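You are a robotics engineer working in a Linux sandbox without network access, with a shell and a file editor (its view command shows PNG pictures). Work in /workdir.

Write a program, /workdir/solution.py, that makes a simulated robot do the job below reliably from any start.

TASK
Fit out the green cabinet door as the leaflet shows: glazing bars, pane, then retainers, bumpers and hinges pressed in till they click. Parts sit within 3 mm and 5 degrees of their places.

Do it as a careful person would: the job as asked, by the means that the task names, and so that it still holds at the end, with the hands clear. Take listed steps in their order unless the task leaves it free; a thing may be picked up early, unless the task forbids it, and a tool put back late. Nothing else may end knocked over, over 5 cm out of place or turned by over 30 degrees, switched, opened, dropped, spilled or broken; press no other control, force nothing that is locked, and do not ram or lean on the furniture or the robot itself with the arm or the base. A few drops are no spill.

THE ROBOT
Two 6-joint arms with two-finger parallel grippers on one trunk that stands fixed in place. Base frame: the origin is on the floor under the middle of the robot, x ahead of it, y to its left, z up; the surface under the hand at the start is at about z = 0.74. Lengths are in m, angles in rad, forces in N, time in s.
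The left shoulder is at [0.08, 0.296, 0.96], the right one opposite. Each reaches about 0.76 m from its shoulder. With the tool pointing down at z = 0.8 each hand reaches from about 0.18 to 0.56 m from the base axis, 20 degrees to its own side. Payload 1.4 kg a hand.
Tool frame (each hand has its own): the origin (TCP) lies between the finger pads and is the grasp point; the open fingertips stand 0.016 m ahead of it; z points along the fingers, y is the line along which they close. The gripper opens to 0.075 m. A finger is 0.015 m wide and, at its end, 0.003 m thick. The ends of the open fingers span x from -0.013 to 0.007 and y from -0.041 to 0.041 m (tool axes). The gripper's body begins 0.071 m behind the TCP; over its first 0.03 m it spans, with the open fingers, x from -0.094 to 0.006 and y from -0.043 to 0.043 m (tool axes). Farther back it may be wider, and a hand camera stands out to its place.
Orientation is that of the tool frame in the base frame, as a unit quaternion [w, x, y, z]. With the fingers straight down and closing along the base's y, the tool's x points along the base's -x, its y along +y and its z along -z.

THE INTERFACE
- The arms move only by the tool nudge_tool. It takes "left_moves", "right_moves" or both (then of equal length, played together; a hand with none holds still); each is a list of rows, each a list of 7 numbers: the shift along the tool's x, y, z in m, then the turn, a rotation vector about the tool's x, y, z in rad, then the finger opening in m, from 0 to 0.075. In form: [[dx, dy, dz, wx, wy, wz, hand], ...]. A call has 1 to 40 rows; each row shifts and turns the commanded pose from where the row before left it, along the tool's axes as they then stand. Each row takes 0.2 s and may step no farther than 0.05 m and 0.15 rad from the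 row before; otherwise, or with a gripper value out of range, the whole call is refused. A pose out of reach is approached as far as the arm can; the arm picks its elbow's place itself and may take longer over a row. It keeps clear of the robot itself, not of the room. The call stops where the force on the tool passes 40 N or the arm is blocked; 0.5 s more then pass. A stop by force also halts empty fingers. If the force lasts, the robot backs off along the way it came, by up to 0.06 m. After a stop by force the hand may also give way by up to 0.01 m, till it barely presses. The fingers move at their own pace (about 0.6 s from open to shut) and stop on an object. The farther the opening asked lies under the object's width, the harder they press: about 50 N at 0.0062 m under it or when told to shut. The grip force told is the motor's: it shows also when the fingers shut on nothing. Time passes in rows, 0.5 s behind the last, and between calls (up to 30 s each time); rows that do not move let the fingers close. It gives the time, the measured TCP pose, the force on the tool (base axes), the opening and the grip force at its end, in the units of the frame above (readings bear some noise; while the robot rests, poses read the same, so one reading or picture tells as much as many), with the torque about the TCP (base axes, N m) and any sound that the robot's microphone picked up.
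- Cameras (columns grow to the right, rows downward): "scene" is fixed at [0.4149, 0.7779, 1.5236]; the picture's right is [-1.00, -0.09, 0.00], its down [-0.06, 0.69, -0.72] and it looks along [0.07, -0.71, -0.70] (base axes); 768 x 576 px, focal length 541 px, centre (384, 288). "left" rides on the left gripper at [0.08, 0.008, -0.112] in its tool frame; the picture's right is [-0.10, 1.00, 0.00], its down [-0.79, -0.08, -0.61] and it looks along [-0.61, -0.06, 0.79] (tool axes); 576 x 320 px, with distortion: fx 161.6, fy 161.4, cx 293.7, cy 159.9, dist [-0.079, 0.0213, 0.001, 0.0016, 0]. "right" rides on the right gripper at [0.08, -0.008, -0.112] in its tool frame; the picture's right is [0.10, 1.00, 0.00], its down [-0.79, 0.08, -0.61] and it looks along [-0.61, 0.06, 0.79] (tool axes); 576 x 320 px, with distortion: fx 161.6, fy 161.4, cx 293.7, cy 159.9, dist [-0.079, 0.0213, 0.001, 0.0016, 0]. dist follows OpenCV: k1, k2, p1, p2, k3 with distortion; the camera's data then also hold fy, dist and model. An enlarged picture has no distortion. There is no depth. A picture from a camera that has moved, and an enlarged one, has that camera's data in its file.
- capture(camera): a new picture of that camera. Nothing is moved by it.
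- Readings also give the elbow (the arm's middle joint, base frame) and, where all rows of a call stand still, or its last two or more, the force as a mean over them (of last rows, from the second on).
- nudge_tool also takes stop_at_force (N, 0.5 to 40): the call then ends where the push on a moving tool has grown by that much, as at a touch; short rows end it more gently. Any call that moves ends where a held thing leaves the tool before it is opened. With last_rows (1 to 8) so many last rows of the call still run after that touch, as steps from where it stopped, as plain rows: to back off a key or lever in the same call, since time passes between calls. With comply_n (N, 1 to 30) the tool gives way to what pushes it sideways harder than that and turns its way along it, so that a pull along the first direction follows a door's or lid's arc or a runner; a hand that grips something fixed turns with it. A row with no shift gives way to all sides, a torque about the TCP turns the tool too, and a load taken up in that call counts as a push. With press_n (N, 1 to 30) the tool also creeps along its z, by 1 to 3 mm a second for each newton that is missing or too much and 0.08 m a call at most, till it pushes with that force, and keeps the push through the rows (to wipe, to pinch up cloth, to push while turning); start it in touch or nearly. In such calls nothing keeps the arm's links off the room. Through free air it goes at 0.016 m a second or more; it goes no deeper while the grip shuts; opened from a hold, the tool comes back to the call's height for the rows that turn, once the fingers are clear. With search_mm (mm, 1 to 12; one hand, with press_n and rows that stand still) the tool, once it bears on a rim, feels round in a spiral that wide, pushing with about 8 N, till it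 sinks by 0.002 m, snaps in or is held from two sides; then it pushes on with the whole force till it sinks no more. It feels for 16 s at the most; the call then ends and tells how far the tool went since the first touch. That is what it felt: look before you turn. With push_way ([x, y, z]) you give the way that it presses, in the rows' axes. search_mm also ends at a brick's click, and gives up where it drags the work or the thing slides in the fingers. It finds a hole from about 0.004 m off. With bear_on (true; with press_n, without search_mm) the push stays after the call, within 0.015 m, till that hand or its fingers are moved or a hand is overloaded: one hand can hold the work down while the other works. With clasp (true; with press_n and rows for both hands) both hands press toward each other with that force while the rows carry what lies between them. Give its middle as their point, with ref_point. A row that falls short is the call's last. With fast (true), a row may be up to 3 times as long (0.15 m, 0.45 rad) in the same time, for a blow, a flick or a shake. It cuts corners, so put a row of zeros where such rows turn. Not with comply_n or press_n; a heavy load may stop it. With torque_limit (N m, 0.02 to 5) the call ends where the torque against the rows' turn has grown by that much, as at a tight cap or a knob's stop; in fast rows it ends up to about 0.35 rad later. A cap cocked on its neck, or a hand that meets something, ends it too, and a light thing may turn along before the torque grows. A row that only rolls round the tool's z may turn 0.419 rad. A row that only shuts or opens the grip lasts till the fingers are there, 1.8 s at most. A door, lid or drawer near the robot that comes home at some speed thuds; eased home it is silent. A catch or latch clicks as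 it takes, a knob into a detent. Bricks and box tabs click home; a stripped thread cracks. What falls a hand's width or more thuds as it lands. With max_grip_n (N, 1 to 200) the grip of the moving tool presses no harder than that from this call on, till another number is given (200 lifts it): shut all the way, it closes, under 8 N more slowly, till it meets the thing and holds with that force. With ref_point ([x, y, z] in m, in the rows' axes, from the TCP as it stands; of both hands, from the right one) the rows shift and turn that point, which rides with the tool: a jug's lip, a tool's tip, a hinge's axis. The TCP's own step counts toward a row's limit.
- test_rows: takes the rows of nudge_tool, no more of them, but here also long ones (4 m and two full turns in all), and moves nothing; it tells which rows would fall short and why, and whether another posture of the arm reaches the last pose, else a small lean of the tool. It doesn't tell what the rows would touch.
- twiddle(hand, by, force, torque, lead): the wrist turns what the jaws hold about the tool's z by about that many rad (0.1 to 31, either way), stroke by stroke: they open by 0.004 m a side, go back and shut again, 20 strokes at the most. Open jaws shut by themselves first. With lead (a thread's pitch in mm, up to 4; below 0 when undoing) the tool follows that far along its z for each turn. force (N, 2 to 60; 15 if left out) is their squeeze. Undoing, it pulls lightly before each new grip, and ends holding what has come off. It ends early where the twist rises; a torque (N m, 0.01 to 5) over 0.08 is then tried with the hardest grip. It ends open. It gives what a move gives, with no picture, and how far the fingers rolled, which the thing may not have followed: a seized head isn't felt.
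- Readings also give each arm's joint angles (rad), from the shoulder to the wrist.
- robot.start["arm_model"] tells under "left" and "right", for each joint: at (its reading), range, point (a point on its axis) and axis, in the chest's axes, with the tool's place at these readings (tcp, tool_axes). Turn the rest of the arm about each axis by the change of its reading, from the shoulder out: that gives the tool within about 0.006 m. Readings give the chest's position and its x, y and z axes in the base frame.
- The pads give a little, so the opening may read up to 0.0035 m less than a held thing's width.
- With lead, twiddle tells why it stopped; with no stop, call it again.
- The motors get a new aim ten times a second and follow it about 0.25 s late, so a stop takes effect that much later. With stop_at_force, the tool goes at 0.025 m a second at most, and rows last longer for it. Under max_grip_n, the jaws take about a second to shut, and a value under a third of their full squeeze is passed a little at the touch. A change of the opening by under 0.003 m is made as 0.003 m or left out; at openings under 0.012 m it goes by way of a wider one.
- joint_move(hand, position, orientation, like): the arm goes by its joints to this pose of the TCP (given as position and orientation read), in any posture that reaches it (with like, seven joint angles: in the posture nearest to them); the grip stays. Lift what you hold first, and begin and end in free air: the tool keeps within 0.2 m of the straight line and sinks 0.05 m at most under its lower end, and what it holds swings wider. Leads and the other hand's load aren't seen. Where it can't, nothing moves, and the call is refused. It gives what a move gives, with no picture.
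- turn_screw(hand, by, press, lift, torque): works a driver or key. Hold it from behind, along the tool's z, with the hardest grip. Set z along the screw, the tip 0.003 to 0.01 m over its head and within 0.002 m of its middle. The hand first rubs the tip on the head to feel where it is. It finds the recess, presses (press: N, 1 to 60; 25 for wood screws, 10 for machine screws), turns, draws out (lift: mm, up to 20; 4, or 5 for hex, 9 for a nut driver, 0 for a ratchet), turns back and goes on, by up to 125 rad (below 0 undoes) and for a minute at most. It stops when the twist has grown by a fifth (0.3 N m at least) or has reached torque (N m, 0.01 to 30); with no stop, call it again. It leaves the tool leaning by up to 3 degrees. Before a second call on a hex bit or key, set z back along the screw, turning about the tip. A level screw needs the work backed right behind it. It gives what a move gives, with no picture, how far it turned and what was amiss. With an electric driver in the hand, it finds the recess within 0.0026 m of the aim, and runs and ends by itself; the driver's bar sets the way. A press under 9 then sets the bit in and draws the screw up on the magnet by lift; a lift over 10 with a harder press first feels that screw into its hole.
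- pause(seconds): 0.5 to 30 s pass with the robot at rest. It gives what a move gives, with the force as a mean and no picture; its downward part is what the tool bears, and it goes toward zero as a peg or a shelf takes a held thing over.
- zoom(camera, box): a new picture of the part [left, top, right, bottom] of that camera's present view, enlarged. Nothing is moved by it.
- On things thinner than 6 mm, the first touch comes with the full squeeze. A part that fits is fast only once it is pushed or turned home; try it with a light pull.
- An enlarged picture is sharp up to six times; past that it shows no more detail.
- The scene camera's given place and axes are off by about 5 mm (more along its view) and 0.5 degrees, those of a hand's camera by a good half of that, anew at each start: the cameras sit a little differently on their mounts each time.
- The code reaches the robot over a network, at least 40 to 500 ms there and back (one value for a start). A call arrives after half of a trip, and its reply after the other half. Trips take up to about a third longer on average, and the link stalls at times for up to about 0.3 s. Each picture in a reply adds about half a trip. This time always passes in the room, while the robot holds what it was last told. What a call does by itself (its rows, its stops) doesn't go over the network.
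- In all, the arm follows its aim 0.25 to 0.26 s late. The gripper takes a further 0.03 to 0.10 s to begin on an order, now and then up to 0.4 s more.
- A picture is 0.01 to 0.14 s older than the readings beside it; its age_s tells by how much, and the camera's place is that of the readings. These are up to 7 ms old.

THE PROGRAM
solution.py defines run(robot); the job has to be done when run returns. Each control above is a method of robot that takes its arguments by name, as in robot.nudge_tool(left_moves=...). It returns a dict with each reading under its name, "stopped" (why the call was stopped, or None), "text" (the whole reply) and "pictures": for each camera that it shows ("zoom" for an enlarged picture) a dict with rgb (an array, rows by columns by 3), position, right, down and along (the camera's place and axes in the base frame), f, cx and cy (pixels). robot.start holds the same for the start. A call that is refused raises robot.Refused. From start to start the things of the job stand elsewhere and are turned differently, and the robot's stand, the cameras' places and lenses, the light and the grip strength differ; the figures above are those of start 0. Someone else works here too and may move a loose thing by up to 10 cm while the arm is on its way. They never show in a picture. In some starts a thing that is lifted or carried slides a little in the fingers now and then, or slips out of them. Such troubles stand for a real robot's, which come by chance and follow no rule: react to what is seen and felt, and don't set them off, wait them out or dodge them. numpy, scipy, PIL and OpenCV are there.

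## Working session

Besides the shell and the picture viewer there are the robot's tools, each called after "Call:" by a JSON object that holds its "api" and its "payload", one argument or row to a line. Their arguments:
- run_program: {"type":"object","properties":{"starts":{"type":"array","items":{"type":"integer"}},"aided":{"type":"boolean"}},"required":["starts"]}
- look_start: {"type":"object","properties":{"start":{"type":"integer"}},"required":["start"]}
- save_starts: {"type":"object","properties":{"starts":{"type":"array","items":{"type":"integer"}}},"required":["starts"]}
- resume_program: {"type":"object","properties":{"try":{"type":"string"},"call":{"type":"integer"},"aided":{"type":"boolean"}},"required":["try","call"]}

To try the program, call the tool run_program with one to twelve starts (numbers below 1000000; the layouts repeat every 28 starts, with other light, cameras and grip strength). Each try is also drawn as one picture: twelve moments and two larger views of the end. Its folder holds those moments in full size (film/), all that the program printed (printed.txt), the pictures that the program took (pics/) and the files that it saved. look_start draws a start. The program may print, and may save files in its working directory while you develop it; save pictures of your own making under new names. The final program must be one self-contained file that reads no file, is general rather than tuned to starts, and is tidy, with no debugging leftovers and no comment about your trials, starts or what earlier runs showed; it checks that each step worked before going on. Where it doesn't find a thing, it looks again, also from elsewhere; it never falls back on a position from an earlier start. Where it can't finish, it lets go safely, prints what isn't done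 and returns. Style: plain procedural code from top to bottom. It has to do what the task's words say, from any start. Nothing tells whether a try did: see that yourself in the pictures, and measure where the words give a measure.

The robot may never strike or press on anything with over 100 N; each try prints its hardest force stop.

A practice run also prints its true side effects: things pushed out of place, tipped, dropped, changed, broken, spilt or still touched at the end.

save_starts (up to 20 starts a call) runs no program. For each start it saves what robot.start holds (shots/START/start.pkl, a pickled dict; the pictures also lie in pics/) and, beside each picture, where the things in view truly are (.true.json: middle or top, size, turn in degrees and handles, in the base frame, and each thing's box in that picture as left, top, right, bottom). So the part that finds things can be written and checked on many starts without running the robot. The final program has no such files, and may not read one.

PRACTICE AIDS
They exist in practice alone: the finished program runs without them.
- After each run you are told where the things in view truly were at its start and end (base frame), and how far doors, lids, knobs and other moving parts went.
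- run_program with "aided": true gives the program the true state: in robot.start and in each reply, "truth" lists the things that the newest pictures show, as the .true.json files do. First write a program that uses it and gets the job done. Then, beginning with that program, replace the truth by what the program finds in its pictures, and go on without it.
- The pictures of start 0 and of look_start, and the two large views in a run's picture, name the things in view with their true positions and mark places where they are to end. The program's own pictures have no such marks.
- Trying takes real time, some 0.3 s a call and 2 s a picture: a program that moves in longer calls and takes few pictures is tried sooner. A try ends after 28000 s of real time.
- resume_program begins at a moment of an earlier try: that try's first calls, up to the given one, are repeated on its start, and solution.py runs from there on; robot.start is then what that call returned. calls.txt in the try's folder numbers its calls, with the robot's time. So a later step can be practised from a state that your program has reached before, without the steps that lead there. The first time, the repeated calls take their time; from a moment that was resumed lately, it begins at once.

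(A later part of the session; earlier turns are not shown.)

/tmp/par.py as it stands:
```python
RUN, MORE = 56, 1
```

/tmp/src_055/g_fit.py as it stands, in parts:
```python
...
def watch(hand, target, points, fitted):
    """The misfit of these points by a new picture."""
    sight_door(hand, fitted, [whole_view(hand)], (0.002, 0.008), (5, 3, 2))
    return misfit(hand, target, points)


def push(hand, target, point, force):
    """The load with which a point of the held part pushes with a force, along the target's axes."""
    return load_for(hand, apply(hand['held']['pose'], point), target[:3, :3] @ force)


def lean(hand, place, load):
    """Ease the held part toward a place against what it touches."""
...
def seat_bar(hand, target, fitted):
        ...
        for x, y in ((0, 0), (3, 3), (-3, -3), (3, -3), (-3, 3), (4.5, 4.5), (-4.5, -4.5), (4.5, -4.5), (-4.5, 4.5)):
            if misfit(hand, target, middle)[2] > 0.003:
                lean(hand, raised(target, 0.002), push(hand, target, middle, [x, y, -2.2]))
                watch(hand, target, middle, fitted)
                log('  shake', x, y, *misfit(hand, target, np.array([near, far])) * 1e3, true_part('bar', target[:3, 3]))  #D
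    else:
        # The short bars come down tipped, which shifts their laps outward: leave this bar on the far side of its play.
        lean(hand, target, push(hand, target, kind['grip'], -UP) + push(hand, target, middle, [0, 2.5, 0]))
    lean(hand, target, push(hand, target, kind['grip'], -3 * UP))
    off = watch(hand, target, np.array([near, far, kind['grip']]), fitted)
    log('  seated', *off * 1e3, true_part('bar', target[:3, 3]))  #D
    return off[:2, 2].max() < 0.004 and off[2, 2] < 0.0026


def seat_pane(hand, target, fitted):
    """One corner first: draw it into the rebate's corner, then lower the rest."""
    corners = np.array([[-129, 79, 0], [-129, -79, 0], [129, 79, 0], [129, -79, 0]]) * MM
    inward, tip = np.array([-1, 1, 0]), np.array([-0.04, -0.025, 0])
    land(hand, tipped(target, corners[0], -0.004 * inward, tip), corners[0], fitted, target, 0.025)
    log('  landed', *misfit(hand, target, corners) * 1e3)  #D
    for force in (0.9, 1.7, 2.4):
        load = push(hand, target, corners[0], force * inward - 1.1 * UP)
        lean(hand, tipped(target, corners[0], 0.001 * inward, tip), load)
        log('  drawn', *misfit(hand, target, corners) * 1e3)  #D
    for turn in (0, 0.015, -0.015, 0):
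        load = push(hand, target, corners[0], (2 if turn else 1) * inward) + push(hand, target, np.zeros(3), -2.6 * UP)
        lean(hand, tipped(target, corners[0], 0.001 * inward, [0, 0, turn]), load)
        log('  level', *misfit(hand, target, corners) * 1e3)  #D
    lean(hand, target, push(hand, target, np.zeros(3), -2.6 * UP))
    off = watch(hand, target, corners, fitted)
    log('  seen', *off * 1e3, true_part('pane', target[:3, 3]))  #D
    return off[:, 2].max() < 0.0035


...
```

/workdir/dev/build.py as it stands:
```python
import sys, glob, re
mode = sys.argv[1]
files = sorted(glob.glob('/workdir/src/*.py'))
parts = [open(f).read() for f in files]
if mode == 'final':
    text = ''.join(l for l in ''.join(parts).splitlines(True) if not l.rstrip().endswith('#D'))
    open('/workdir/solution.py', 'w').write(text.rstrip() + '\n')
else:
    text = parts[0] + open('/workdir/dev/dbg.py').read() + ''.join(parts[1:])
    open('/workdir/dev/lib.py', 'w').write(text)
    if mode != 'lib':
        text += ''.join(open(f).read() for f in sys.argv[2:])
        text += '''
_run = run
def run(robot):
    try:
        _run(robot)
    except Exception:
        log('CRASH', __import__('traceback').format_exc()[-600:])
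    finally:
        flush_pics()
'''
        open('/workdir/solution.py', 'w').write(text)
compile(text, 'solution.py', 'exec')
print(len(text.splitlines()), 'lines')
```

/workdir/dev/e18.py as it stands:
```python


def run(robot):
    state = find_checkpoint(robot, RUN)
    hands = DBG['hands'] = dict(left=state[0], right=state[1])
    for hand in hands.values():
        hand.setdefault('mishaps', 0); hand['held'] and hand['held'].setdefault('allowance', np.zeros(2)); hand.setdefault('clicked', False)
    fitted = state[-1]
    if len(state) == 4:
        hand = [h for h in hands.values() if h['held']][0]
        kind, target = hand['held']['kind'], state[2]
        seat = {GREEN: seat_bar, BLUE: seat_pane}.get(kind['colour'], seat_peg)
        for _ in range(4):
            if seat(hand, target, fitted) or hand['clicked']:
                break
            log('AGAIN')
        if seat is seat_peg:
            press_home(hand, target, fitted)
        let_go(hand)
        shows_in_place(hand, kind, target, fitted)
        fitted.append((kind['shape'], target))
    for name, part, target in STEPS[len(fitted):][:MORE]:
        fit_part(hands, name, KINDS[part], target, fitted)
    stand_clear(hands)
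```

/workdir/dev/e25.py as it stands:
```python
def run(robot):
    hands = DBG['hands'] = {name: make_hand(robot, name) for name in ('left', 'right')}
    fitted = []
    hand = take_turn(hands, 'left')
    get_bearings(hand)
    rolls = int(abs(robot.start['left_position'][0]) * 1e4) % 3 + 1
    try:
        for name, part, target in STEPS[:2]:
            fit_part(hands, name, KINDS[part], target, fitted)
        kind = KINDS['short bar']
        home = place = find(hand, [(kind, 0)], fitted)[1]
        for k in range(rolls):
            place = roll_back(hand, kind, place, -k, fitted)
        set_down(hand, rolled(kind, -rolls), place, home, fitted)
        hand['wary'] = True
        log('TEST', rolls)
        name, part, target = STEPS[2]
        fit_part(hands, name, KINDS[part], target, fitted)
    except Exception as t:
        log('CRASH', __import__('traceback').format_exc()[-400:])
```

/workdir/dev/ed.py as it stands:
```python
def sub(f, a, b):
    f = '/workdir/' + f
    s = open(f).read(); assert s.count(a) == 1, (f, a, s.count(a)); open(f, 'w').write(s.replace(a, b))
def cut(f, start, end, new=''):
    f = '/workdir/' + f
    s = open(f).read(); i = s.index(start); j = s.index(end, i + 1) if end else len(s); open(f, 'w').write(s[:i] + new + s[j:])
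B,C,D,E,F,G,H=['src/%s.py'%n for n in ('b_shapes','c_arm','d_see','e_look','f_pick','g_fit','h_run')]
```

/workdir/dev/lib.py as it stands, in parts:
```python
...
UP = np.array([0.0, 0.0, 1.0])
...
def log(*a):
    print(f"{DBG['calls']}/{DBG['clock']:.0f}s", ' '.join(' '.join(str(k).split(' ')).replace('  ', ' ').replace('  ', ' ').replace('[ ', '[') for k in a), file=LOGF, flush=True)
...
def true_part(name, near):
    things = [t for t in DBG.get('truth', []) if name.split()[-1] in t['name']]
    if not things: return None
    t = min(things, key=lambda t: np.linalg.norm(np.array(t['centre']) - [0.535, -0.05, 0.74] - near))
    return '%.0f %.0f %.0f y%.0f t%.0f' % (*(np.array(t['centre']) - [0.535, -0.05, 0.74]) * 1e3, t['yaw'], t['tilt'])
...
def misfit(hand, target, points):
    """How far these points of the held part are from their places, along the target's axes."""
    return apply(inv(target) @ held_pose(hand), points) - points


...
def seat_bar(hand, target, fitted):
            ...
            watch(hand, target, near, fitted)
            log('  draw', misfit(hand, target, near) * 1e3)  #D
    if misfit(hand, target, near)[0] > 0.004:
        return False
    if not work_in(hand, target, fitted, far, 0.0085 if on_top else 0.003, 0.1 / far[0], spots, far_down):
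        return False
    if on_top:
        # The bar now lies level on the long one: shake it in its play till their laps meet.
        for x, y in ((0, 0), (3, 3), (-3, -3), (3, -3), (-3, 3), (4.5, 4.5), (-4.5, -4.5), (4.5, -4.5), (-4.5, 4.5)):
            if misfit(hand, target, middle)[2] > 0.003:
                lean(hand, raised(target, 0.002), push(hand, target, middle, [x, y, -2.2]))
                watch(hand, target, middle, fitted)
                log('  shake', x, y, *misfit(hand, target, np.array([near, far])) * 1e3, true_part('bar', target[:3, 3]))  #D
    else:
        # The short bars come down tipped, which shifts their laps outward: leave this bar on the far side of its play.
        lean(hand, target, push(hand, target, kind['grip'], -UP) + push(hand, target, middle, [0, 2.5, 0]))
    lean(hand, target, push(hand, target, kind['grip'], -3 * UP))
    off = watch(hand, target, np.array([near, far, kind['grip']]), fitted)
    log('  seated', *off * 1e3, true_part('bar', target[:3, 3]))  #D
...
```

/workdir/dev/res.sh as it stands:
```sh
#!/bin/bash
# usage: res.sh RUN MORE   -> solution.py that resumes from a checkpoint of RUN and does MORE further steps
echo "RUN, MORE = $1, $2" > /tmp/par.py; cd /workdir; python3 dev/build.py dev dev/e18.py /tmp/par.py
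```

```bash
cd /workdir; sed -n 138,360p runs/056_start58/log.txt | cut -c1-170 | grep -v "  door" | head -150
```

```text
178/248s PICK left short bar [-91.5 292.7 -0.5] yaw 2 tilt 29
181/255s  part 1.0 474 [-92.2 293.3 -0.1] [-0.7 0.6 0.4 -1.2 3.4 3.1] 0.97
183/257s  part 0.99 327 [-93. 291.9 0.4] [-0.8 -1.4 0.5 1.1 1.7 -3.7] 0.93
187/264s  grasp miss [1.2 1.2 0.3]
188/265s  width 0.013 60.1 [-18. -1.3 31.6]
191/268s  held 0.94 134 [-0.3 -0.2 -0. 0.4 3.9 -3. ] slid 0.94 134 [-0.3 -0.2 -0. 0.4 3.9 -3. ]
191/268s  up [-94.1 291.3 107.7] 0 truth -92 291 107 y-89 t0
193/274s CHECKPOINT carried2 193
194/276s  hover [-2.2 -3. 3.6 -12.5 -3.9 -0.7]
196/276s  held 0.9 112 [-0.3 -0.1 0.1 -0.7 3.6 -0.2] slid 0.9 112 [-0.3 -0.1 0.1 -0.7 3.6 -0.2]
196/276s  at [1.1 0.9 32.9 7.9 -80.3 -1.5] truth 0 43 44 y-90 t5 est [0.6 41.8 43.9] 5
198/281s  work [0. 0.] [3. -1.4 11.8] 2 40 30 y-90 t5
200/283s  work [0. 0.] [3.1 -1.6 11.5] 2 41 31 y-90 t6
202/286s  work [-0. 0.7] [-0.1 0.2 9.5] -1 42 29 y-90 t6
204/288s  work [-0. 0.] [0.3 0. 7.2] -1 43 27 y-90 t6
206/290s  work [-0. 0.] [0.7 0.1 3.9] -1 43 25 y-90 t7
208/293s  work [-0. 0.] [1. 0. -0.6] -1 43 22 y-90 t8
209/293s  work [0. 0.] [-0.9 0.7 23.7] -1 43 22 y-90 t8
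211/296s  work [0. 0.] [-0.7 0.1 20.4] -1 42 21 y-90 t7
213/298s  work [0. 0.] [-0.5 0.1 16.8] -1 42 19 y-90 t6
215/300s  work [0. 0.] [-0.5 0.5 14.1] -1 42 17 y-90 t5
217/303s  work [0. 0.] [-0.5 0.1 12.4] -1 42 17 y-90 t5
219/305s  work [0. 0.] [-0.4 -0.1 11.7] -1 42 18 y-90 t4
221/307s  work [0. 0.7] [-0.6 0.1 10.2] -1 42 18 y-90 t4
223/310s  work [0. 1.] [0.2 1. 9.5] 0 43 18 y-89 t4
225/312s  work [-0. 0.7] [0. 1. 8.] 0 43 18 y-89 t4
227/315s  shake 0 0 [-0.1 0.4 5.3] [-0.1 0.8 5.9] 0 43 18 y-90 t4
229/317s  shake 3 3 [-0.1 0.4 4.6] [-0.1 0.8 5.2] 0 43 17 y-90 t4
231/320s  shake -3 -3 [-0.2 0.2 4.5] [-0.2 0.2 5. ] 0 42 17 y-90 t5
233/322s  shake 3 -3 [-0.1 -0.6 4.5] [-0.1 -1.3 4.8] 0 41 17 y-90 t4
235/324s  shake -3 3 [-0.8 -0.4 5. ] [-0.8 -0.3 4.2] -1 42 17 y-90 t4
237/327s  shake 4.5 4.5 [-0.1 0.3 4.3] [-0.1 -0.1 4.6] 0 42 17 y-90 t4
239/329s  shake -4.5 -4.5 [-1.1 -0.7 4.2] [-1.1 -1.3 2.7] -1 41 16 y-90 t4
241/332s  shake 4.5 -4.5 [-0.1 -0.7 4. ] [-0.1 -1.3 4.5] 1 40 16 y-90 t4
243/334s  shake -4.5 4.5 [-1.2 0.4 3.5] [-1.2 -0. 1.6] -1 42 15 y-90 t3
245/336s  seated [-1.1 0.2 3.2] [-1.1 -0. 1.8] [-1.1 0.1 2.7] -1 42 14 y-90 t3
245/336s AGAIN
249/340s  held 0.94 200 [-1.8 -0.4 -0.5 -2.3 -5.5 -1.7] slid 0.94 200 [-1.8 -0.4 -0.5 -2.3 -5.5 -1.7]
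249/340s  at [-0.2 -1.6 34.1 -6.5 -94.5 -5.5] truth 1 40 49 y-90 t8 est [-0.8 39.4 45.1] 5
255/350s  work [0. 0.] [5.5 0.7 8.4] 6 43 29 y-89 t8
257/352s  work [0. 0.] [6.9 0.6 1.2] 7 44 26 y-89 t11
259/354s  draw [7.2 0.6 -0.6]
261/357s  draw [7.4 0.5 -1. ]
263/359s  draw [7.4 0.5 -1. ]
263/359s AGAIN
267/363s  held 0.93 177 [-1.8 -0.3 -0.5 -2.9 -4.6 0.6] slid 0.93 177 [-1.8 -0.3 -0.5 -2.9 -4.6 0.6]
267/363s  at [-0.2 -1.8 34.8 -3.6 -76.4 -7.5] truth 0 40 48 y-90 t7 est [-0.7 39.3 45.8] 4
270/369s  work [0. 0.] [2.6 -0. 8.8] 3 41 28 y-90 t7
272/371s  work [0. 0.] [0. 0.1 1.7] 0 42 24 y-90 t9
273/371s  work [0. 0.] [-1.1 1. 20.2] 0 42 24 y-90 t9
275/374s  work [0. 0.] [-1.1 0.2 20.2] 0 42 24 y-90 t9
277/376s  work [0. -0.7] [-1. -0.1 19.8] 0 42 24 y-90 t9
279/379s  work [0. -1.] [-1. -0.4 19.8] 0 41 24 y-90 t9
281/381s  work [0. -1.2] [-1.4 -1.6 18.1] 0 41 24 y-90 t9
283/384s  work [0. -0.] [-1.2 -0.8 15.8] 0 41 21 y-90 t8
285/386s  work [0. -0.] [-1.1 -1.3 13.8] 0 41 20 y-90 t7
287/388s  work [0. -0.] [-1.1 -1.4 12.6] 0 41 19 y-90 t6
289/391s  work [0. 0.7] [-2.3 0. 8.6] -1 41 18 y-90 t5
291/393s  work [0. 0.] [-2.6 -0. 5.1] -1 42 18 y-90 t4
293/396s  shake 0 0 [-2.5 0.1 4. ] [-2.5 -0.2 3.6] -1 42 17 y-90 t5
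295/398s  shake 3 3 [-1.8 0.2 4. ] [-1.8 0.3 3.6] 0 42 17 y-90 t5
297/400s  shake -3 -3 [-2.9 -0.7 3.9] [-2.9 -1.4 1.8] -1 41 16 y-90 t4
299/403s  seated [-2.8 -0.7 3.9] [-2.9 -1.4 1.6] [-2.8 -0.9 3.2] -1 41 16 y-90 t4
299/403s AGAIN
301/406s  hover [-1.6 -3.2 12.9 -11. -0.6 0.1]
303/406s  held 0.53 54 [-0.1 -0.5 0. -0.7 -1. -3.2] slid 0.96 141 [0.2 -0.3 0.5 -2.2 -61. 0.9]
303/406s SLID short bar [0.2 -0.3 0.5 -2.2 -61. 0.9]
303/406s  at [2.9 -1. 34.6 3.9 -136.2 -3.2] truth 2 40 48 y-90 t9 est [2.1 40. 45.6] 8
308/415s  work [0. 0.] [3.4 -2.4 12.1] 2 40 35 y-89 t9
310/418s  work [0. 0.] [3.4 -2.4 12.1] 2 39 33 y-90 t8
312/420s  work [-0. 0.7] [2.5 -1.9 11.9] 1 40 33 y-90 t8
314/422s  work [-0. 1.] [2.3 -1.2 11.7] 1 41 33 y-90 t7
316/425s  work [-0. 1.2] [-0.3 0.2 8.1] -2 42 28 y-89 t6
318/428s  work [-0. 0.] [0.5 0.1 -0.6] -1 43 22 y-89 t8
319/428s  work [0. 0.] [-0.9 1.1 20.4] -1 43 22 y-89 t8
321/430s  work [0. 0.] [-0.8 0.5 16.7] -1 42 20 y-90 t7
323/433s  work [0. 0.] [-0.7 -0.4 13.3] -1 42 19 y-90 t6
325/435s  work [0. 0.] [-0.5 -0.3 10.3] -1 42 17 y-90 t4
327/438s  work [0. 0.] [-0.7 -0.2 8.7] -1 42 19 y-90 t3
329/440s  work [0. 0.] [-0.6 -0.3 7.6] -1 42 19 y-90 t3
331/442s  shake 0 0 [-0.7 -0.3 3.2] [-0.7 -0.4 4.5] -1 42 17 y-90 t5
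333/445s  shake 3 3 [-0.3 0. 3.6] [-0.3 0.4 3.7] 0 42 17 y-90 t5
335/447s  shake -3 -3 [-1.4 -0.7 3.3] [-1.4 -1.6 2.2] -1 41 16 y-90 t4
337/450s  seated [-1.3 -0.8 3.3] [-1.3 -1.7 2.3] [-1.3 -1. 3. ] -1 41 16 y-90 t4
337/450s AGAIN
337/450s TROUBLE the short bar would not go in ['0 0 11 y-90 t0', '-1 41 16 y-90 t4', '0 -41 11 y-90 t0']
352/476s  part 0.98 78 [-91.1 292.6 -0.1] [1.8 -0.3 -0.1 -0. 0.2 32. ] 0.81
352/476s  part 0.73 63 [-119.2 291.8 0. ] [-0.2 -1.2 0. 0. 0. 31.9] 0.04
354/480s  part 0.96 312 [-90.3 290.6 -2.4] [0.8 -2.1 -2.2 -5.8 0.2 -1.2] 0.66
354/480s  part 0.62 204 [-93.6 294. 4.9] [-2.4 1.5 5. 3.3 0.4 -0.6] 0.16
354/480s  part 0.81 262 [-95.9 290.3 -2.6] [-4.8 -2.2 -2.5 -5.4 0.2 -1.2] 0.06
354/480s  part 0.53 187 [-99.4 293.8 4.8] [-8.2 1.4 4.9 3.2 0.2 -0.5] 0.06
354/480s TURNS short bar [95.7 62. 80.6 53.1] 354 -89 291 6 y-88 t0
356/482s  part 0.67 187 [-94.2 291.3 2.9] [-3.1 -1.2 3. 0.9 0.5 -3.5] 0.15
356/482s  part 0.53 162 [-100. 293.1 -3.4] [-8.8 0.7 -3.3 3.4 0.1 -4.1] 0.07
356/482s  part 0.53 146 [-93. 291.4 2.7] [-1.9 -1.2 2.8 0.8 0.5 -3.6] 0.09
356/482s  part 0.59 165 [-85.8 293.4 -3.1] [5.3 0.6 -2.9 3.5 -0.2 -4.5] 0.04
356/482s TURNS short bar [162.7 115.3 133.3 111.6] 356 -89 291 6 y-88 t0
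358/482s PICK left short bar [-91.1 292.6 -0.1] yaw 2 tilt 29
361/488s  part 1.0 249 [-91.9 291. -0.2] [-0.8 -1.7 -0. 0.5 3.4 -1.5] 0.96
363/490s  part 1.0 250 [-92.2 291.5 0.3] [-0.3 0.6 0.5 0.6 3.1 0.3] 0.98
367/497s  grasp miss [-0.4 1.3 0.4]
368/498s  width 0.013 59.9 [-19.7 -1.5 32. ]
371/501s  held 0.95 138 [-0.3 -0.3 0.1 0.2 2.4 -3.3] slid 0.95 138 [-0.3 -0.3 0.1 0.2 2.4 -3.3]
371/501s  up [-92. 292.5 107.7] 1 truth -90 292 107 y-88 t1
373/507s CHECKPOINT carried2 373
374/509s  hover [1.3 -2. 2.7 -11.6 3.6 2.5]
376/509s  held 0.93 112 [-0.3 -0.2 0.1 -0.2 3.7 -0.9] slid 0.93 112 [-0.3 -0.2 0.1 -0.2 3.7 -0.9]
376/509s  at [1.9 1.9 32.8 5.2 -75.5 -2.5] truth 1 43 44 y-90 t4 est [1.5 42.9 43.8] 4
381/517s  work [0. 0.] [3.3 -1.3 11.8] 2 40 29 y-90 t4
383/520s  work [0. 0.] [3.3 -1.3 11.7] 2 41 31 y-89 t6
385/522s  work [-0. 0.7] [2.9 -0.8 11.6] 1 41 32 y-90 t7
387/524s  work [-0. 1.] [-0.2 0.2 8.8] -2 42 28 y-90 t6
389/527s  work [-0. 0.] [0.4 0.1 0.8] -1 42 21 y-90 t7
390/527s  work [0. 0.] [-0.7 0.2 20. ] -1 42 21 y-90 t7
392/530s  work [0. 0.] [-0.6 -0.1 17. ] -1 42 19 y-90 t6
394/532s  work [0. 0.] [-0.5 0.6 13.9] -1 42 18 y-90 t5
396/534s  work [0. 0.] [-0.5 0.3 12.3] -1 42 17 y-90 t4
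398/537s  work [0. 0.] [-0.5 -0. 10.8] -1 42 17 y-90 t4
400/539s  work [0. 0.] [-0.5 -0.1 9. ] -1 42 18 y-90 t4
402/542s  work [0. 0.] [-0.4 -0.1 7.7] -1 42 18 y-90 t3
404/544s  shake 0 0 [-0.4 -0.4 4.4] [-0.4 -0. 4.7] -1 41 17 y-90 t5
406/546s  shake 3 3 [-0.2 -0.4 4.3] [-0.2 -0.1 4.6] 0 42 17 y-90 t5
408/549s  shake -3 -3 [-0.2 -0.3 4.5] [-0.2 -0.3 4.4] 0 42 17 y-90 t5
410/551s  shake 3 -3 [-0.2 -0.4 4.5] [-0.2 -0.5 4.4] 0 41 17 y-90 t5
412/554s  shake -3 3 [-0.3 -0.4 4.5] [-0.3 -0.4 4.2] 0 41 17 y-90 t5
414/556s  shake 4.5 4.5 [-0.2 0.3 4.3] [-0.2 1. 4.7] 0 43 17 y-90 t5
416/558s  shake -4.5 -4.5 [-1.2 -0.6 3.9] [-1.2 -1.3 3.2] -1 41 16 y-90 t4
418/561s  shake 4.5 -4.5 [-0.1 -0.8 3.9] [-0.1 -1.5 4.6] 1 40 17 y-90 t4
420/563s  shake -4.5 4.5 [-1.2 0.3 3.6] [-1.2 0. 1.5] 0 41 15 y-90 t3
422/566s  seated [-1.1 0.2 2.7] [-1.1 -0.1 1.7] [-1. 0.1 2.4] 0 41 14 y-90 t2
427/570s INSPECT short bar 1.0 0.89 318 [-0. 0.2 -0.1 -0.2 -0.3 0.2] 0 41 11 y-90 t0
428/573s DONE short bar 0 41 11 y-90 t0
```

```bash
cd /workdir; python3 - <<'E'
import glob,re
rows=[]
for d in sorted(glob.glob('runs/0[3-5]*_start*')):
    if int(d[5:8])<33: continue
    try: L=open(d+'/log.txt').read().split('\n')
    except: continue
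    cur=None; sh=[]
    for l in L:
        if 'PICK' in l: cur=' '.join(l.split()[3:5]); sh=[]
        if ' shake ' in l: sh.append(' '.join(l.split('shake ')[1].split()[:2]))
        if ' seated ' in l and cur=='short bar':
            v=re.findall(r'\[([^\]]*)\]',l); z=[float(x.split()[2]) for x in v]
            rows.append((d[5:],len(sh),z,l.split(']')[-1])); sh=[]
import collections
print(len(rows), collections.Counter(r[1] for r in rows))
import numpy as np
g=np.array([r[2][2] for r in rows]); print(np.percentile(g,[0,10,50,90,95,100]))
for r in rows:
    if r[1]>1 or r[2][2]>1.3: print(r)
E
```

```text
144 Counter({0: 57, 9: 40, 1: 26, 3: 6, 2: 5, 7: 3, 5: 2, 6: 2, 4: 2, 8: 1})
[-0.6 -0.2  0.5  5.7  5.8  6.1]
('033_start56', 0, [1.4, 1.5, 1.4], ' 0 -41 12 y-90 t1')
('033_start57', 0, [1.5, 1.1, 1.4], ' -1 -40 12 y-90 t1')
('033_start60', 0, [2.8, 2.8, 2.8], ' 1 41 15 y-90 t3')
('033_start60', 0, [4.1, 2.8, 3.7], ' 0 42 17 y-90 t5')
('034_start60', 9, [0.3, -0.5, 0.1], ' -1 42 11 y-90 t0')
('034_start68', 5, [-0.2, 0.3, -0.0], ' -1 -40 11 y-90 t1')
('034_start68', 5, [1.3, -0.4, 0.7], ' -1 42 13 y-90 t2')
('034_start70', 3, [-0.1, -0.3, -0.2], ' -1 -40 11 y-90 t0')
('036_start59', 3, [0.8, 0.3, 0.5], ' -1 42 11 y-90 t0')
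('036_start60', 6, [2.4, 3.5, 3.1], ' 1 41 15 y-90 t3')
('036_start67', 2, [-0.6, 0.0, -0.4], ' 0 -40 11 y-90 t0')
('036_start67', 7, [0.4, -0.3, 0.2], ' -1 41 11 y-90 t0')
('036_start68', 4, [-0.1, -0.2, -0.2], ' -1 -41 11 y-90 t0')
('036_start68', 4, [0.4, -0.2, 0.2], ' -1 41 11 y-90 t0')
('037_start100', 9, [4.4, 5.2, 4.6], ' 0 -42 11 y-90 t0')
('037_start100', 1, [2.0, 1.6, 1.9], ' 0 -42 11 y-90 t0')
('037_start101', 7, [3.1, 0.8, 2.4], ' -1 40 15 y-90 t3')
('037_start102', 9, [5.9, 5.9, 5.9], ' 1 41 17 y90 t180')
('037_start102', 9, [5.3, 6.2, 5.6], ' 1 42 17 y90 t180')
('037_start102', 9, [5.6, 6.0, 5.7], ' 1 41 17 y90 t180')
('037_start102', 9, [5.3, 6.1, 5.6], ' 0 42 17 y90 t179')
('037_start102', 9, [5.3, 6.8, 5.8], ' 0 42 17 y90 t179')
('037_start102', 9, [5.5, 6.3, 5.7], ' 1 41 17 y90 t180')
('037_start102', 9, [5.6, 6.1, 5.7], ' 1 41 17 y90 t180')
('037_start102', 9, [5.9, 5.6, 5.8], ' 1 41 17 y90 t180')
('037_start102', 9, [5.7, 6.3, 5.9], ' 1 41 17 y90 t180')
('037_start102', 9, [5.3, 6.7, 5.8], ' 0 42 17 y90 t179')
('037_start102', 9, [5.6, 5.8, 5.7], ' 0 42 17 y90 t180')
('037_start102', 9, [5.6, 6.0, 5.7], ' 1 42 17 y90 t180')
('037_start102', 9, [5.5, 6.4, 5.8], ' 1 41 17 y90 t180')
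('037_start102', 9, [5.9, 5.9, 5.9], ' 1 41 17 y90 t180')
('037_start102', 9, [5.7, 6.1, 5.9], ' 1 41 17 y90 t180')
('037_start102', 9, [5.5, 6.3, 5.7], ' 1 41 17 y90 t180')
('037_start102', 9, [5.9, 5.8, 5.9], ' 1 42 17 y90 t180')
('037_start102', 9, [5.4, 5.7, 5.5], ' 1 42 17 y90 t179')
('037_start102', 9, [4.7, 6.2, 5.2], ' 1 42 17 y90 t179')
('037_start102', 9, [4.2, 6.2, 4.8], ' 0 42 17 y90 t178')
('037_start102', 9, [5.8, 6.5, 6.0], ' 1 41 17 y90 t180')
('037_start102', 9, [6.0, 6.3, 6.1], ' 1 42 17 y90 t180')
('037_start102', 9, [4.6, 7.7, 5.6], ' 1 41 17 y90 t179')
('037_start102', 9, [5.6, 6.3, 5.8], ' 1 41 17 y90 t180')
('037_start102', 9, [5.7, 6.1, 5.8], ' 1 41 17 y90 t180')
('037_start102', 9, [5.8, 5.6, 5.7], ' 1 41 17 y90 t180')
('037_start102', 9, [5.4, 6.0, 5.6], ' 1 41 17 y90 t180')
('037_start102', 9, [5.4, 5.8, 5.5], ' 1 41 17 y90 t180')
('037_start102', 9, [4.4, 7.6, 5.4], ' 1 41 17 y90 t179')
('037_start102', 9, [5.5, 5.8, 5.6], ' 1 41 17 y90 t180')
('037_start102', 9, [5.6, 5.7, 5.6], ' 0 41 17 y90 t180')
('037_start102', 9, [5.3, 6.1, 5.6], ' 1 42 17 y90 t180')
('037_start102', 9, [5.2, 6.7, 5.6], ' 0 41 17 y90 t180')
('037_start102', 9, [4.8, 7.2, 5.6], ' 0 42 17 y90 t179')
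('037_start102', 9, [4.7, 7.0, 5.4], ' 0 42 17 y90 t179')
('037_start102', 9, [5.5, 5.5, 5.5], ' 0 42 17 y90 t180')
('037_start103', 3, [0.3, -0.0, 0.2], ' 0 -41 11 y-90 t0')
('037_start114', 0, [1.5, 1.4, 1.5], ' -1 -40 12 y-90 t1')
('037_start96', 3, [0.7, 0.1, 0.5], ' 0 -41 11 y-90 t0')
('037_start98', 8, [0.3, -0.2, 0.2], ' 0 40 11 y-90 t0')
('039_start117', 6, [0.6, 0.9, 0.7], ' 1 -41 11 y-90 t0')
('039_start117', 1, [1.4, 1.2, 1.4], ' 0 42 12 y-90 t1')
('056_start57', 2, [0.4, -0.2, 0.2], ' 0 41 11 y-90 t0')
('056_start58', 2, [-0.3, -0.4, -0.3], ' 0 -40 11 y-90 t0')
('056_start58', 9, [3.2, 1.8, 2.7], ' -1 42 14 y-90 t3')
('056_start58', 3, [3.9, 1.6, 3.2], ' -1 41 16 y-90 t4')
('056_start58', 3, [3.3, 2.3, 3.0], ' -1 41 16 y-90 t4')
('056_start58', 9, [2.7, 1.7, 2.4], ' 0 41 14 y-90 t2')
('056_start60', 7, [-0.3, -0.2, -0.2], ' 0 41 11 y-90 t0')
('056_start62', 2, [-0.2, -0.2, -0.2], ' 0 42 11 y-90 t0')
('056_start65', 2, [0.2, 0.4, 0.2], ' 0 -40 11 y-90 t0')
```

```bash
cd /workdir/dev; PYTHONPATH=. python3 - <<'E'
from ed import *
sub(G,"""        for x, y in ((0, 0), (3, 3), (-3, -3), (3, -3), (-3, 3), (4.5, 4.5), (-4.5, -4.5), (4.5, -4.5), (-4.5, 4.5)):
            if misfit(hand, target, middle)[2] > 0.003:
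""","""        all_ways = np.array([(1, 1), (-1, -1), (1, -1), (-1, 1)])
        for x, y in np.r_[[(0, 0)], 3 * all_ways, 4.5 * all_ways, 4.5 * all_ways[[1, 3, 1, 3]]]:
            if misfit(hand, target, kind['grip'])[2] > 0.002:
""")
E
cd ..; dev/res.sh 56 0
```

```text
1655 lines
```

Call:
{"api": "resume_program", "payload": {
  "try": "056_start58",
  "call": 373,
  "aided": true
}}

```text
start 58: the program ran to its end; ended at 586 s after 65 calls; force stops 0; side effects: none; picture: runs/058_start58/film.png
truly, at the start (base frame, m): long glazing bar middle [0.406, 0.196, 0.746], turned -6.0 degrees; short glazing bar middle [0.445, 0.242, 0.746], turned -88.0 degrees; short glazing bar middle [0.538, 0.295, 0.746], turned -87.0 degrees; clear pane middle [0.503, -0.374, 0.757], turned 19.0 degrees; glass retainer middle [0.393, 0.441, 0.758], turned -103.0 degrees; glass retainer middle [0.444, 0.429, 0.758], turned -103.0 degrees; glass retainer middle [0.494, 0.417, 0.758], turned -103.0 degrees; glass retainer middle [0.382, 0.394, 0.758], turned -103.0 degrees; stem bumper middle [0.433, 0.382, 0.757], turned -103.0 degrees; stem bumper middle [0.483, 0.371, 0.757], turned -103.0 degrees; cup hinge middle [0.685, 0.273, 0.78], turned -95.0 degrees; cup hinge middle [0.624, 0.384, 0.78], turned -122.0 degrees; fittings block middle [0.438, 0.406, 0.748], turned -103.0 degrees; green door frame middle [0.535, -0.05, 0.751], turned -90.0 degrees
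truly, at the end (base frame, m): long glazing bar middle [0.534, -0.05, 0.751], turned -90.0 degrees; short glazing bar middle [0.534, -0.009, 0.751], turned -90.0 degrees; short glazing bar middle [0.535, -0.092, 0.751], turned -90.0 degrees; clear pane middle [0.503, -0.374, 0.757], turned 19.0 degrees; glass retainer middle [0.393, 0.441, 0.758], turned -103.0 degrees; glass retainer middle [0.382, 0.394, 0.758], turned -103.0 degrees; stem bumper middle [0.433, 0.382, 0.757], turned -103.0 degrees; cup hinge middle [0.685, 0.273, 0.78], turned -95.0 degrees; cup hinge middle [0.624, 0.384, 0.78], turned -122.0 degrees; green door frame middle [0.534, -0.05, 0.751], turned -90.0 degrees; leaflet middle [0.854, -0.053, 0.873], turned -82.0 degrees
```

```bash
cd /workdir; grep "shake\|seated\|AGAIN\|INSPECT" runs/058_start58/log.txt | cut -c1-150
```

```text
406/547s  shake 0.0 0.0 [-1. -0. 4.5] [-1. -0.3 4.5] -1 42 17 y-90 t5
408/549s  shake 3.0 3.0 [-0.2 0.4 4.7] [-0.2 0.7 4.1] 0 42 17 y-90 t5
410/551s  shake -3.0 -3.0 [-1.1 -0.7 4.2] [-1.1 -1.4 3.3] -1 41 16 y-90 t4
412/554s  shake 3.0 -3.0 [-1. -0.7 4.2] [-1.1 -1.4 3.1] -1 41 16 y-90 t4
414/556s  shake -3.0 3.0 [-1. -0.5 3.9] [-1. -0.3 2.4] -1 41 16 y-90 t3
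416/559s  shake 4.5 4.5 [-0.1 0.3 3.6] [-0.1 -0. 3.4] 0 42 16 y-90 t4
418/561s  shake -4.5 -4.5 [-1.1 -0.7 3.6] [-1.1 -1.4 2.2] -1 41 15 y-90 t3
420/563s  shake 4.5 -4.5 [-0.1 -0.7 3.3] [-0.1 -1.5 2.8] 1 40 15 y-90 t3
422/566s  shake -4.5 4.5 [-1.2 0.3 3. ] [-1.2 0. 0.3] -1 41 14 y-90 t2
424/568s  shake -4.5 -4.5 [-1.1 -0.4 2.8] [-1.1 -1.4 1.4] -1 40 14 y-90 t2
426/571s  shake -4.5 4.5 [-1.1 -0.2 2.7] [-1.1 -0.2 1.8] -1 41 14 y-90 t3
428/573s  shake -4.5 -4.5 [-1.1 -0.5 2.7] [-1.1 -1.3 1.8] -1 40 14 y-90 t2
430/576s  shake -4.5 4.5 [-1.1 -0.3 2.6] [-1.1 -0.3 1.9] -1 41 14 y-90 t2
432/578s  seated [-0.9 -0.3 1.9] [-1. -0.6 1.2] [-0.9 -0.4 1.7] -1 41 13 y-90 t2
437/582s INSPECT short bar 1.0 0.87 166 [-0. -0.1 -0. 0. -0.1 1.2] -1 41 11 y-90 t0
```

```bash
cd /workdir/dev; PYTHONPATH=. python3 - <<'E'
from ed import *
sub(G,"""        all_ways = np.array([(1, 1), (-1, -1), (1, -1), (-1, 1)])
        for x, y in np.r_[[(0, 0)], 3 * all_ways, 4.5 * all_ways, 4.5 * all_ways[[1, 3, 1, 3]]]:
            if misfit(hand, target, kind['grip'])[2] > 0.002:
""","""        for x, y in ((0, 0), (3, 3), (3, -3), (-3, -3), (-3, 3), (4.5, 4.5), (4.5, -4.5), (-4.5, -4.5), (-4.5, 4.5)):
            if misfit(hand, target, kind['grip'])[2] > 0.0025:
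""")
cut(G,"    lean(hand, target, push(hand, target, kind['grip'], -3 * UP))","def seat_pane","""    for weight in (3, 7):
        lean(hand, target, push(hand, target, kind['grip'], -weight * UP))
        off = watch(hand, target, np.array([near, far, kind['grip']]), fitted)
        log('  seated', *off * 1e3, true_part('bar', target[:3, 3]))  #D
        if off[:2, 2].max() < 0.004 and off[2, 2] < 0.0024:
            return True
    return False


""")
E
cd ..; sed -n 78,112p src/g_fit.py; dev/res.sh 56 0
```

```text
    """Near end first: slide it into its notch and draw it against the rebate, then swing the far end into its own."""
    kind = hand['held']['kind']
    far, middle = np.array([kind['corners'][:, 0].max(), 0, 0]), np.zeros(3)
    near, spots, on_top = -far, [(0, 2), (0, -2.5), (0, 4), (0, -4)], kind['name'] == 'short bar'

    def lying(x, near_height, far_height):
        return tipped(target, near, [x, 0, near_height], [0, (near_height - far_height) / (2 * far[0]), 0])

    def near_down(height, rub):
        return lying(-0.001, height, 0.026), push(hand, target, near, [-0.8, 0, 0])

    def far_down(height, rub):
        if on_top and height < 0.0115:
            return lying(0, 0.012 - height, height), push(hand, target, near, [3 * (-1) ** rub * (rub > 0), 0, -1.3])
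        return lying(0, 0, height), push(hand, target, near, [-0.7, 0, -2.2])

    land(hand, lying(0.0028, 0.012, 0.026), near, fitted, target)
    if not work_in(hand, target, fitted, near, 0.003, 2.2, spots, near_down):
        return False
    for draw in (2, 3.5, 5):
        if misfit(hand, target, near)[0] > 0.0018:
            lean(hand, lying(0, 0, 0.026), push(hand, target, near, [-draw, 0, -1]))
            watch(hand, target, near, fitted)
            log('  draw', misfit(hand, target, near) * 1e3)  #D
    if misfit(hand, target, near)[0] > 0.004:
        return False
    if not work_in(hand, target, fitted, far, 0.0085 if on_top else 0.003, 0.1 / far[0], spots, far_down):
        return False
    if on_top:
        # The bar now lies level on the long one: shake it in its play till their laps meet.
        for x, y in ((0, 0), (3, 3), (3, -3), (-3, -3), (-3, 3), (4.5, 4.5), (4.5, -4.5), (-4.5, -4.5), (-4.5, 4.5)):
            if misfit(hand, target, kind['grip'])[2] > 0.0025:
                lean(hand, raised(target, 0.002), push(hand, target, middle, [x, y, -2.2]))
                watch(hand, target, middle, fitted)
                log('  shake', x, y, *misfit(hand, target, np.array([near, far])) * 1e3, true_part('bar', target[:3, 3]))  #D
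1657 lines
```

Call:
{"api": "resume_program", "payload": {
  "try": "056_start58",
  "call": 373,
  "aided": true
}}

```text
start 58: the program ran to its end; ended at 563 s after 46 calls; force stops 0; side effects: none; picture: runs/059_start58/film.png
truly, at the start (base frame, m): long glazing bar middle [0.406, 0.196, 0.746], turned -6.0 degrees; short glazing bar middle [0.445, 0.242, 0.746], turned -88.0 degrees; short glazing bar middle [0.538, 0.295, 0.746], turned -87.0 degrees; clear pane middle [0.503, -0.374, 0.757], turned 19.0 degrees; glass retainer middle [0.393, 0.441, 0.758], turned -103.0 degrees; glass retainer middle [0.444, 0.429, 0.758], turned -103.0 degrees; glass retainer middle [0.494, 0.417, 0.758], turned -103.0 degrees; glass retainer middle [0.382, 0.394, 0.758], turned -103.0 degrees; stem bumper middle [0.433, 0.382, 0.757], turned -103.0 degrees; stem bumper middle [0.483, 0.371, 0.757], turned -103.0 degrees; cup hinge middle [0.685, 0.273, 0.78], turned -95.0 degrees; cup hinge middle [0.624, 0.384, 0.78], turned -122.0 degrees; fittings block middle [0.438, 0.406, 0.748], turned -103.0 degrees; green door frame middle [0.535, -0.05, 0.751], turned -90.0 degrees
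truly, at the end (base frame, m): long glazing bar middle [0.535, -0.05, 0.751], turned -90.0 degrees; short glazing bar middle [0.534, -0.009, 0.751], turned -90.0 degrees; short glazing bar middle [0.535, -0.091, 0.751], turned -90.0 degrees; clear pane middle [0.503, -0.374, 0.757], turned 19.0 degrees; glass retainer middle [0.393, 0.441, 0.758], turned -103.0 degrees; glass retainer middle [0.444, 0.429, 0.758], turned -103.0 degrees; glass retainer middle [0.494, 0.417, 0.758], turned -103.0 degrees; glass retainer middle [0.382, 0.394, 0.758], turned -103.0 degrees; stem bumper middle [0.433, 0.382, 0.757], turned -103.0 degrees; stem bumper middle [0.483, 0.371, 0.757], turned -103.0 degrees; cup hinge middle [0.685, 0.273, 0.78], turned -95.0 degrees; cup hinge middle [0.624, 0.384, 0.78], turned -122.0 degrees; green door frame middle [0.534, -0.05, 0.751], turned -90.0 degrees; leaflet middle [0.854, -0.053, 0.873], turned -82.0 degrees; fittings block middle [0.438, 0.406, 0.748], turned -103.0 degrees
```

```bash
cd /workdir; grep "shake\|seated\|AGAIN\|INSPECT" runs/059_start58/log.txt | cut -c1-150; python3 dev/build.py dev dev/e25.py
```

```text
411/553s  shake 0 0 [-0.4 -0.2 1.4] [-0.4 -1.2 0.3] -1 41 12 y-90 t1
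413/555s  seated [-0.3 -0.2 0.9] [-0.3 -0.8 0.4] [-0.3 -0.4 0.7] -1 41 12 y-90 t1
418/560s INSPECT short bar 0.99 0.88 162 [0. -0.1 -0.1 0.1 -0.3 1.7] -1 41 11 y-90 t0
1652 lines
```

Call:
{"api": "run_program", "payload": {
  "starts": [56,57,59,60,62],
  "aided": true
}}

```text
start 56: the program ran to its end; ended at 791 s after 529 calls; force stops 0; side effects: none; picture: runs/060_start56/film.png
truly, at the start (base frame, m): long glazing bar middle [0.542, 0.179, 0.746], turned -3.0 degrees; short glazing bar middle [0.529, 0.218, 0.746], turned -91.0 degrees; short glazing bar middle [0.45, 0.289, 0.746], turned -86.0 degrees; clear pane middle [0.542, -0.392, 0.757], turned -24.0 degrees; glass retainer middle [0.396, 0.443, 0.758], turned -108.0 degrees; glass retainer middle [0.445, 0.426, 0.758], turned -108.0 degrees; glass retainer middle [0.495, 0.41, 0.758], turned -108.0 degrees; glass retainer middle [0.381, 0.397, 0.758], turned -108.0 degrees; stem bumper middle [0.43, 0.381, 0.757], turned -108.0 degrees; stem bumper middle [0.48, 0.364, 0.757], turned -108.0 degrees; cup hinge middle [0.655, 0.258, 0.78], turned -116.0 degrees; cup hinge middle [0.592, 0.398, 0.78], turned -95.0 degrees; fittings block middle [0.438, 0.404, 0.748], turned -108.0 degrees; green door frame middle [0.535, -0.05, 0.751], turned -90.0 degrees
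truly, at the end (base frame, m): long glazing bar middle [0.535, -0.051, 0.751], turned -90.0 degrees; short glazing bar middle [0.535, -0.009, 0.751], turned -90.0 degrees; short glazing bar middle [0.536, -0.092, 0.751], turned -90.0 degrees; clear pane middle [0.542, -0.392, 0.757], turned -24.0 degrees; glass retainer middle [0.396, 0.443, 0.758], turned -108.0 degrees; glass retainer middle [0.445, 0.426, 0.758], turned -108.0 degrees; glass retainer middle [0.495, 0.41, 0.758], turned -108.0 degrees; glass retainer middle [0.381, 0.397, 0.758], turned -108.0 degrees; stem bumper middle [0.43, 0.381, 0.757], turned -108.0 degrees; stem bumper middle [0.48, 0.364, 0.757], turned -108.0 degrees; cup hinge middle [0.655, 0.258, 0.78], turned -116.0 degrees; cup hinge middle [0.592, 0.398, 0.78], turned -95.0 degrees; green door frame middle [0.535, -0.05, 0.751], turned -90.0 degrees; leaflet middle [0.864, -0.099, 0.873], turned -103.0 degrees; fittings block middle [0.438, 0.404, 0.748], turned -108.0 degrees

start 57: the program ran to its end; ended at 813 s after 619 calls; force stops 0; side effects: none; picture: runs/060_start57/film.png
truly, at the start (base frame, m): long glazing bar middle [0.5, 0.211, 0.746], turned 0.0 degrees; short glazing bar middle [0.496, 0.253, 0.746], turned -88.0 degrees; short glazing bar middle [0.49, 0.169, 0.746], turned -93.0 degrees; clear pane middle [0.656, -0.392, 0.757], turned -19.0 degrees; glass retainer middle [0.373, 0.402, 0.758], turned -86.0 degrees; glass retainer middle [0.425, 0.406, 0.758], turned -86.0 degrees; glass retainer middle [0.477, 0.409, 0.758], turned -86.0 degrees; glass retainer middle [0.376, 0.354, 0.758], turned -86.0 degrees; stem bumper middle [0.428, 0.358, 0.757], turned -86.0 degrees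; stem bumper middle [0.48, 0.362, 0.757], turned -86.0 degrees; cup hinge middle [0.713, 0.276, 0.78], turned -88.0 degrees; cup hinge middle [0.638, 0.318, 0.78], turned -63.0 degrees; fittings block middle [0.426, 0.382, 0.748], turned -86.0 degrees; green door frame middle [0.535, -0.05, 0.751], turned -90.0 degrees
truly, at the end (base frame, m): long glazing bar middle [0.536, -0.049, 0.751], turned -90.0 degrees; short glazing bar middle [0.536, -0.009, 0.751], turned -90.0 degrees; short glazing bar middle [0.536, -0.09, 0.751], turned -90.0 degrees; clear pane middle [0.656, -0.392, 0.757], turned -19.0 degrees; glass retainer middle [0.373, 0.402, 0.758], turned -86.0 degrees; glass retainer middle [0.425, 0.406, 0.758], turned -86.0 degrees; glass retainer middle [0.477, 0.409, 0.758], turned -86.0 degrees; glass retainer middle [0.376, 0.354, 0.758], turned -86.0 degrees; stem bumper middle [0.428, 0.358, 0.757], turned -86.0 degrees; stem bumper middle [0.48, 0.362, 0.757], turned -86.0 degrees; cup hinge middle [0.713, 0.276, 0.78], turned -88.0 degrees; cup hinge middle [0.638, 0.318, 0.78], turned -63.0 degrees; green door frame middle [0.536, -0.05, 0.751], turned -90.0 degrees; leaflet middle [0.81, -0.001, 0.873], turned -85.0 degrees; fittings block middle [0.426, 0.382, 0.748], turned -86.0 degrees

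start 59: the program ran to its end; ended at 1151 s after 828 calls; force stops 0; side effects: glazed frame is still touched; picture: runs/060_start59/film.png
truly, at the start (base frame, m): long glazing bar middle [0.521, 0.196, 0.746], turned -2.0 degrees; short glazing bar middle [0.516, 0.153, 0.746], turned -90.0 degrees; short glazing bar middle [0.457, 0.291, 0.746], turned -85.0 degrees; clear pane middle [0.436, -0.38, 0.757], turned -5.0 degrees; glass retainer middle [0.39, 0.4, 0.758], turned -92.0 degrees; glass retainer middle [0.442, 0.398, 0.758], turned -92.0 degrees; glass retainer middle [0.494, 0.396, 0.758], turned -92.0 degrees; glass retainer middle [0.388, 0.352, 0.758], turned -92.0 degrees; stem bumper middle [0.44, 0.35, 0.757], turned -92.0 degrees; stem bumper middle [0.492, 0.348, 0.757], turned -92.0 degrees; cup hinge middle [0.711, 0.227, 0.78], turned -79.0 degrees; cup hinge middle [0.61, 0.361, 0.78], turned -91.0 degrees; fittings block middle [0.441, 0.374, 0.748], turned -92.0 degrees; green door frame middle [0.535, -0.05, 0.751], turned -90.0 degrees
truly, at the end (base frame, m): long glazing bar middle [0.534, -0.049, 0.751], turned -90.0 degrees; short glazing bar middle [0.534, -0.09, 0.751], turned -90.0 degrees; short glazing bar middle [0.387, -0.019, 0.747], turned -180.0 degrees; clear pane middle [0.436, -0.38, 0.757], turned -5.0 degrees; glass retainer middle [0.39, 0.4, 0.758], turned -92.0 degrees; glass retainer middle [0.442, 0.398, 0.758], turned -92.0 degrees; glass retainer middle [0.494, 0.396, 0.758], turned -92.0 degrees; glass retainer middle [0.388, 0.352, 0.758], turned -92.0 degrees; stem bumper middle [0.44, 0.35, 0.757], turned -92.0 degrees; stem bumper middle [0.492, 0.348, 0.757], turned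 -92.0 degrees; cup hinge middle [0.711, 0.227, 0.78], turned -79.0 degrees; cup hinge middle [0.61, 0.361, 0.78], turned -91.0 degrees; green door frame middle [0.535, -0.05, 0.751], turned -90.0 degrees; fittings block middle [0.441, 0.374, 0.748], turned -92.0 degrees
Trying again: a part slipped out of the left hand.
Trying again: the fingers would not settle round the short bar.
Trying again: the fingers would not settle round the short bar.
Trying again: the fingers would not settle round the short bar.
Trying again: the fingers would not settle round the short bar.
Trying again: the fingers would not settle round the short bar.
Trying again: the fingers would not settle round the short bar.
Trying again: the fingers would not settle round the short bar.
Trying again: the fingers would not settle round the short bar.
Trying again: the fingers would not settle round the short bar.

start 60: the program ran to its end; ended at 240 s after 171 calls; force stops 0; side effects: none; picture: runs/060_start60/film.png
truly, at the start (base frame, m): long glazing bar middle [0.538, 0.188, 0.746], turned 1.0 degrees; short glazing bar middle [0.502, 0.253, 0.746], turned -86.0 degrees; short glazing bar middle [0.483, 0.318, 0.746], turned -92.0 degrees; clear pane middle [0.459, -0.384, 0.757], turned 7.0 degrees; glass retainer middle [0.38, 0.435, 0.758], turned -99.0 degrees; glass retainer middle [0.432, 0.427, 0.758], turned -99.0 degrees; glass retainer middle [0.483, 0.419, 0.758], turned -99.0 degrees; glass retainer middle [0.373, 0.388, 0.758], turned -99.0 degrees; stem bumper middle [0.424, 0.38, 0.757], turned -99.0 degrees; stem bumper middle [0.475, 0.371, 0.757], turned -99.0 degrees; cup hinge middle [0.626, 0.266, 0.78], turned -77.0 degrees;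 cup hinge middle [0.672, 0.382, 0.78], turned -102.0 degrees; fittings block middle [0.428, 0.403, 0.748], turned -99.0 degrees; green door frame middle [0.535, -0.05, 0.751], turned -90.0 degrees
truly, at the end (base frame, m): long glazing bar middle [0.535, -0.05, 0.751], turned -90.0 degrees; short glazing bar middle [0.535, -0.09, 0.751], turned -90.0 degrees; short glazing bar middle [0.423, 0.331, 0.746], turned -94.0 degrees; clear pane middle [0.459, -0.384, 0.757], turned 7.0 degrees; glass retainer middle [0.38, 0.435, 0.758], turned -99.0 degrees; glass retainer middle [0.432, 0.427, 0.758], turned -99.0 degrees; glass retainer middle [0.483, 0.419, 0.758], turned -99.0 degrees; glass retainer middle [0.373, 0.388, 0.758], turned -99.0 degrees; stem bumper middle [0.424, 0.38, 0.757], turned -99.0 degrees; stem bumper middle [0.475, 0.371, 0.757], turned -99.0 degrees; cup hinge middle [0.626, 0.266, 0.78], turned -77.0 degrees; cup hinge middle [0.672, 0.382, 0.78], turned -102.0 degrees; fittings block middle [0.428, 0.403, 0.748], turned -99.0 degrees; green door frame middle [0.534, -0.05, 0.751], turned -90.0 degrees
Trying again: the short bar is no longer where it was.

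start 62: the program ran to its end; ended at 747 s after 538 calls; force stops 0; side effects: none; picture: runs/060_start62/film.png
truly, at the start (base frame, m): long glazing bar middle [0.491, 0.185, 0.746], turned 0.0 degrees; short glazing bar middle [0.485, 0.25, 0.746], turned -94.0 degrees; short glazing bar middle [0.501, 0.3, 0.746], turned -86.0 degrees; clear pane middle [0.536, -0.375, 0.757], turned -15.0 degrees; glass retainer middle [0.401, 0.411, 0.758], turned -80.0 degrees; glass retainer middle [0.452, 0.42, 0.758], turned -80.0 degrees; glass retainer middle [0.503, 0.429, 0.758], turned -80.0 degrees; glass retainer middle [0.41, 0.363, 0.758], turned -80.0 degrees; stem bumper middle [0.461, 0.373, 0.757], turned -80.0 degrees; stem bumper middle [0.512, 0.382, 0.757], turned -80.0 degrees; cup hinge middle [0.7, 0.268, 0.78], turned -76.0 degrees; cup hinge middle [0.657, 0.357, 0.78], turned -106.0 degrees; green door frame middle [0.535, -0.05, 0.751], turned -90.0 degrees; fittings block middle [0.457, 0.396, 0.748], turned -80.0 degrees
truly, at the end (base frame, m): long glazing bar middle [0.535, -0.05, 0.751], turned -90.0 degrees; short glazing bar middle [0.535, -0.009, 0.751], turned -90.0 degrees; short glazing bar middle [0.535, -0.09, 0.751], turned -90.0 degrees; clear pane middle [0.536, -0.375, 0.757], turned -15.0 degrees; glass retainer middle [0.401, 0.411, 0.758], turned -80.0 degrees; glass retainer middle [0.452, 0.42, 0.758], turned -80.0 degrees; glass retainer middle [0.503, 0.429, 0.758], turned -80.0 degrees; glass retainer middle [0.41, 0.363, 0.758], turned -80.0 degrees; stem bumper middle [0.461, 0.373, 0.757], turned -80.0 degrees; stem bumper middle [0.512, 0.382, 0.757], turned -80.0 degrees; cup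 hinge middle [0.7, 0.268, 0.78], turned -76.0 degrees; cup hinge middle [0.657, 0.357, 0.78], turned -106.0 degrees; green door frame middle [0.534, -0.05, 0.751], turned -90.0 degrees; leaflet middle [0.83, -0.037, 0.873], turned -95.0 degrees; fittings block middle [0.457, 0.396, 0.748], turned -80.0 degrees
Trying again: the short bar has slid too far in the fingers.
```

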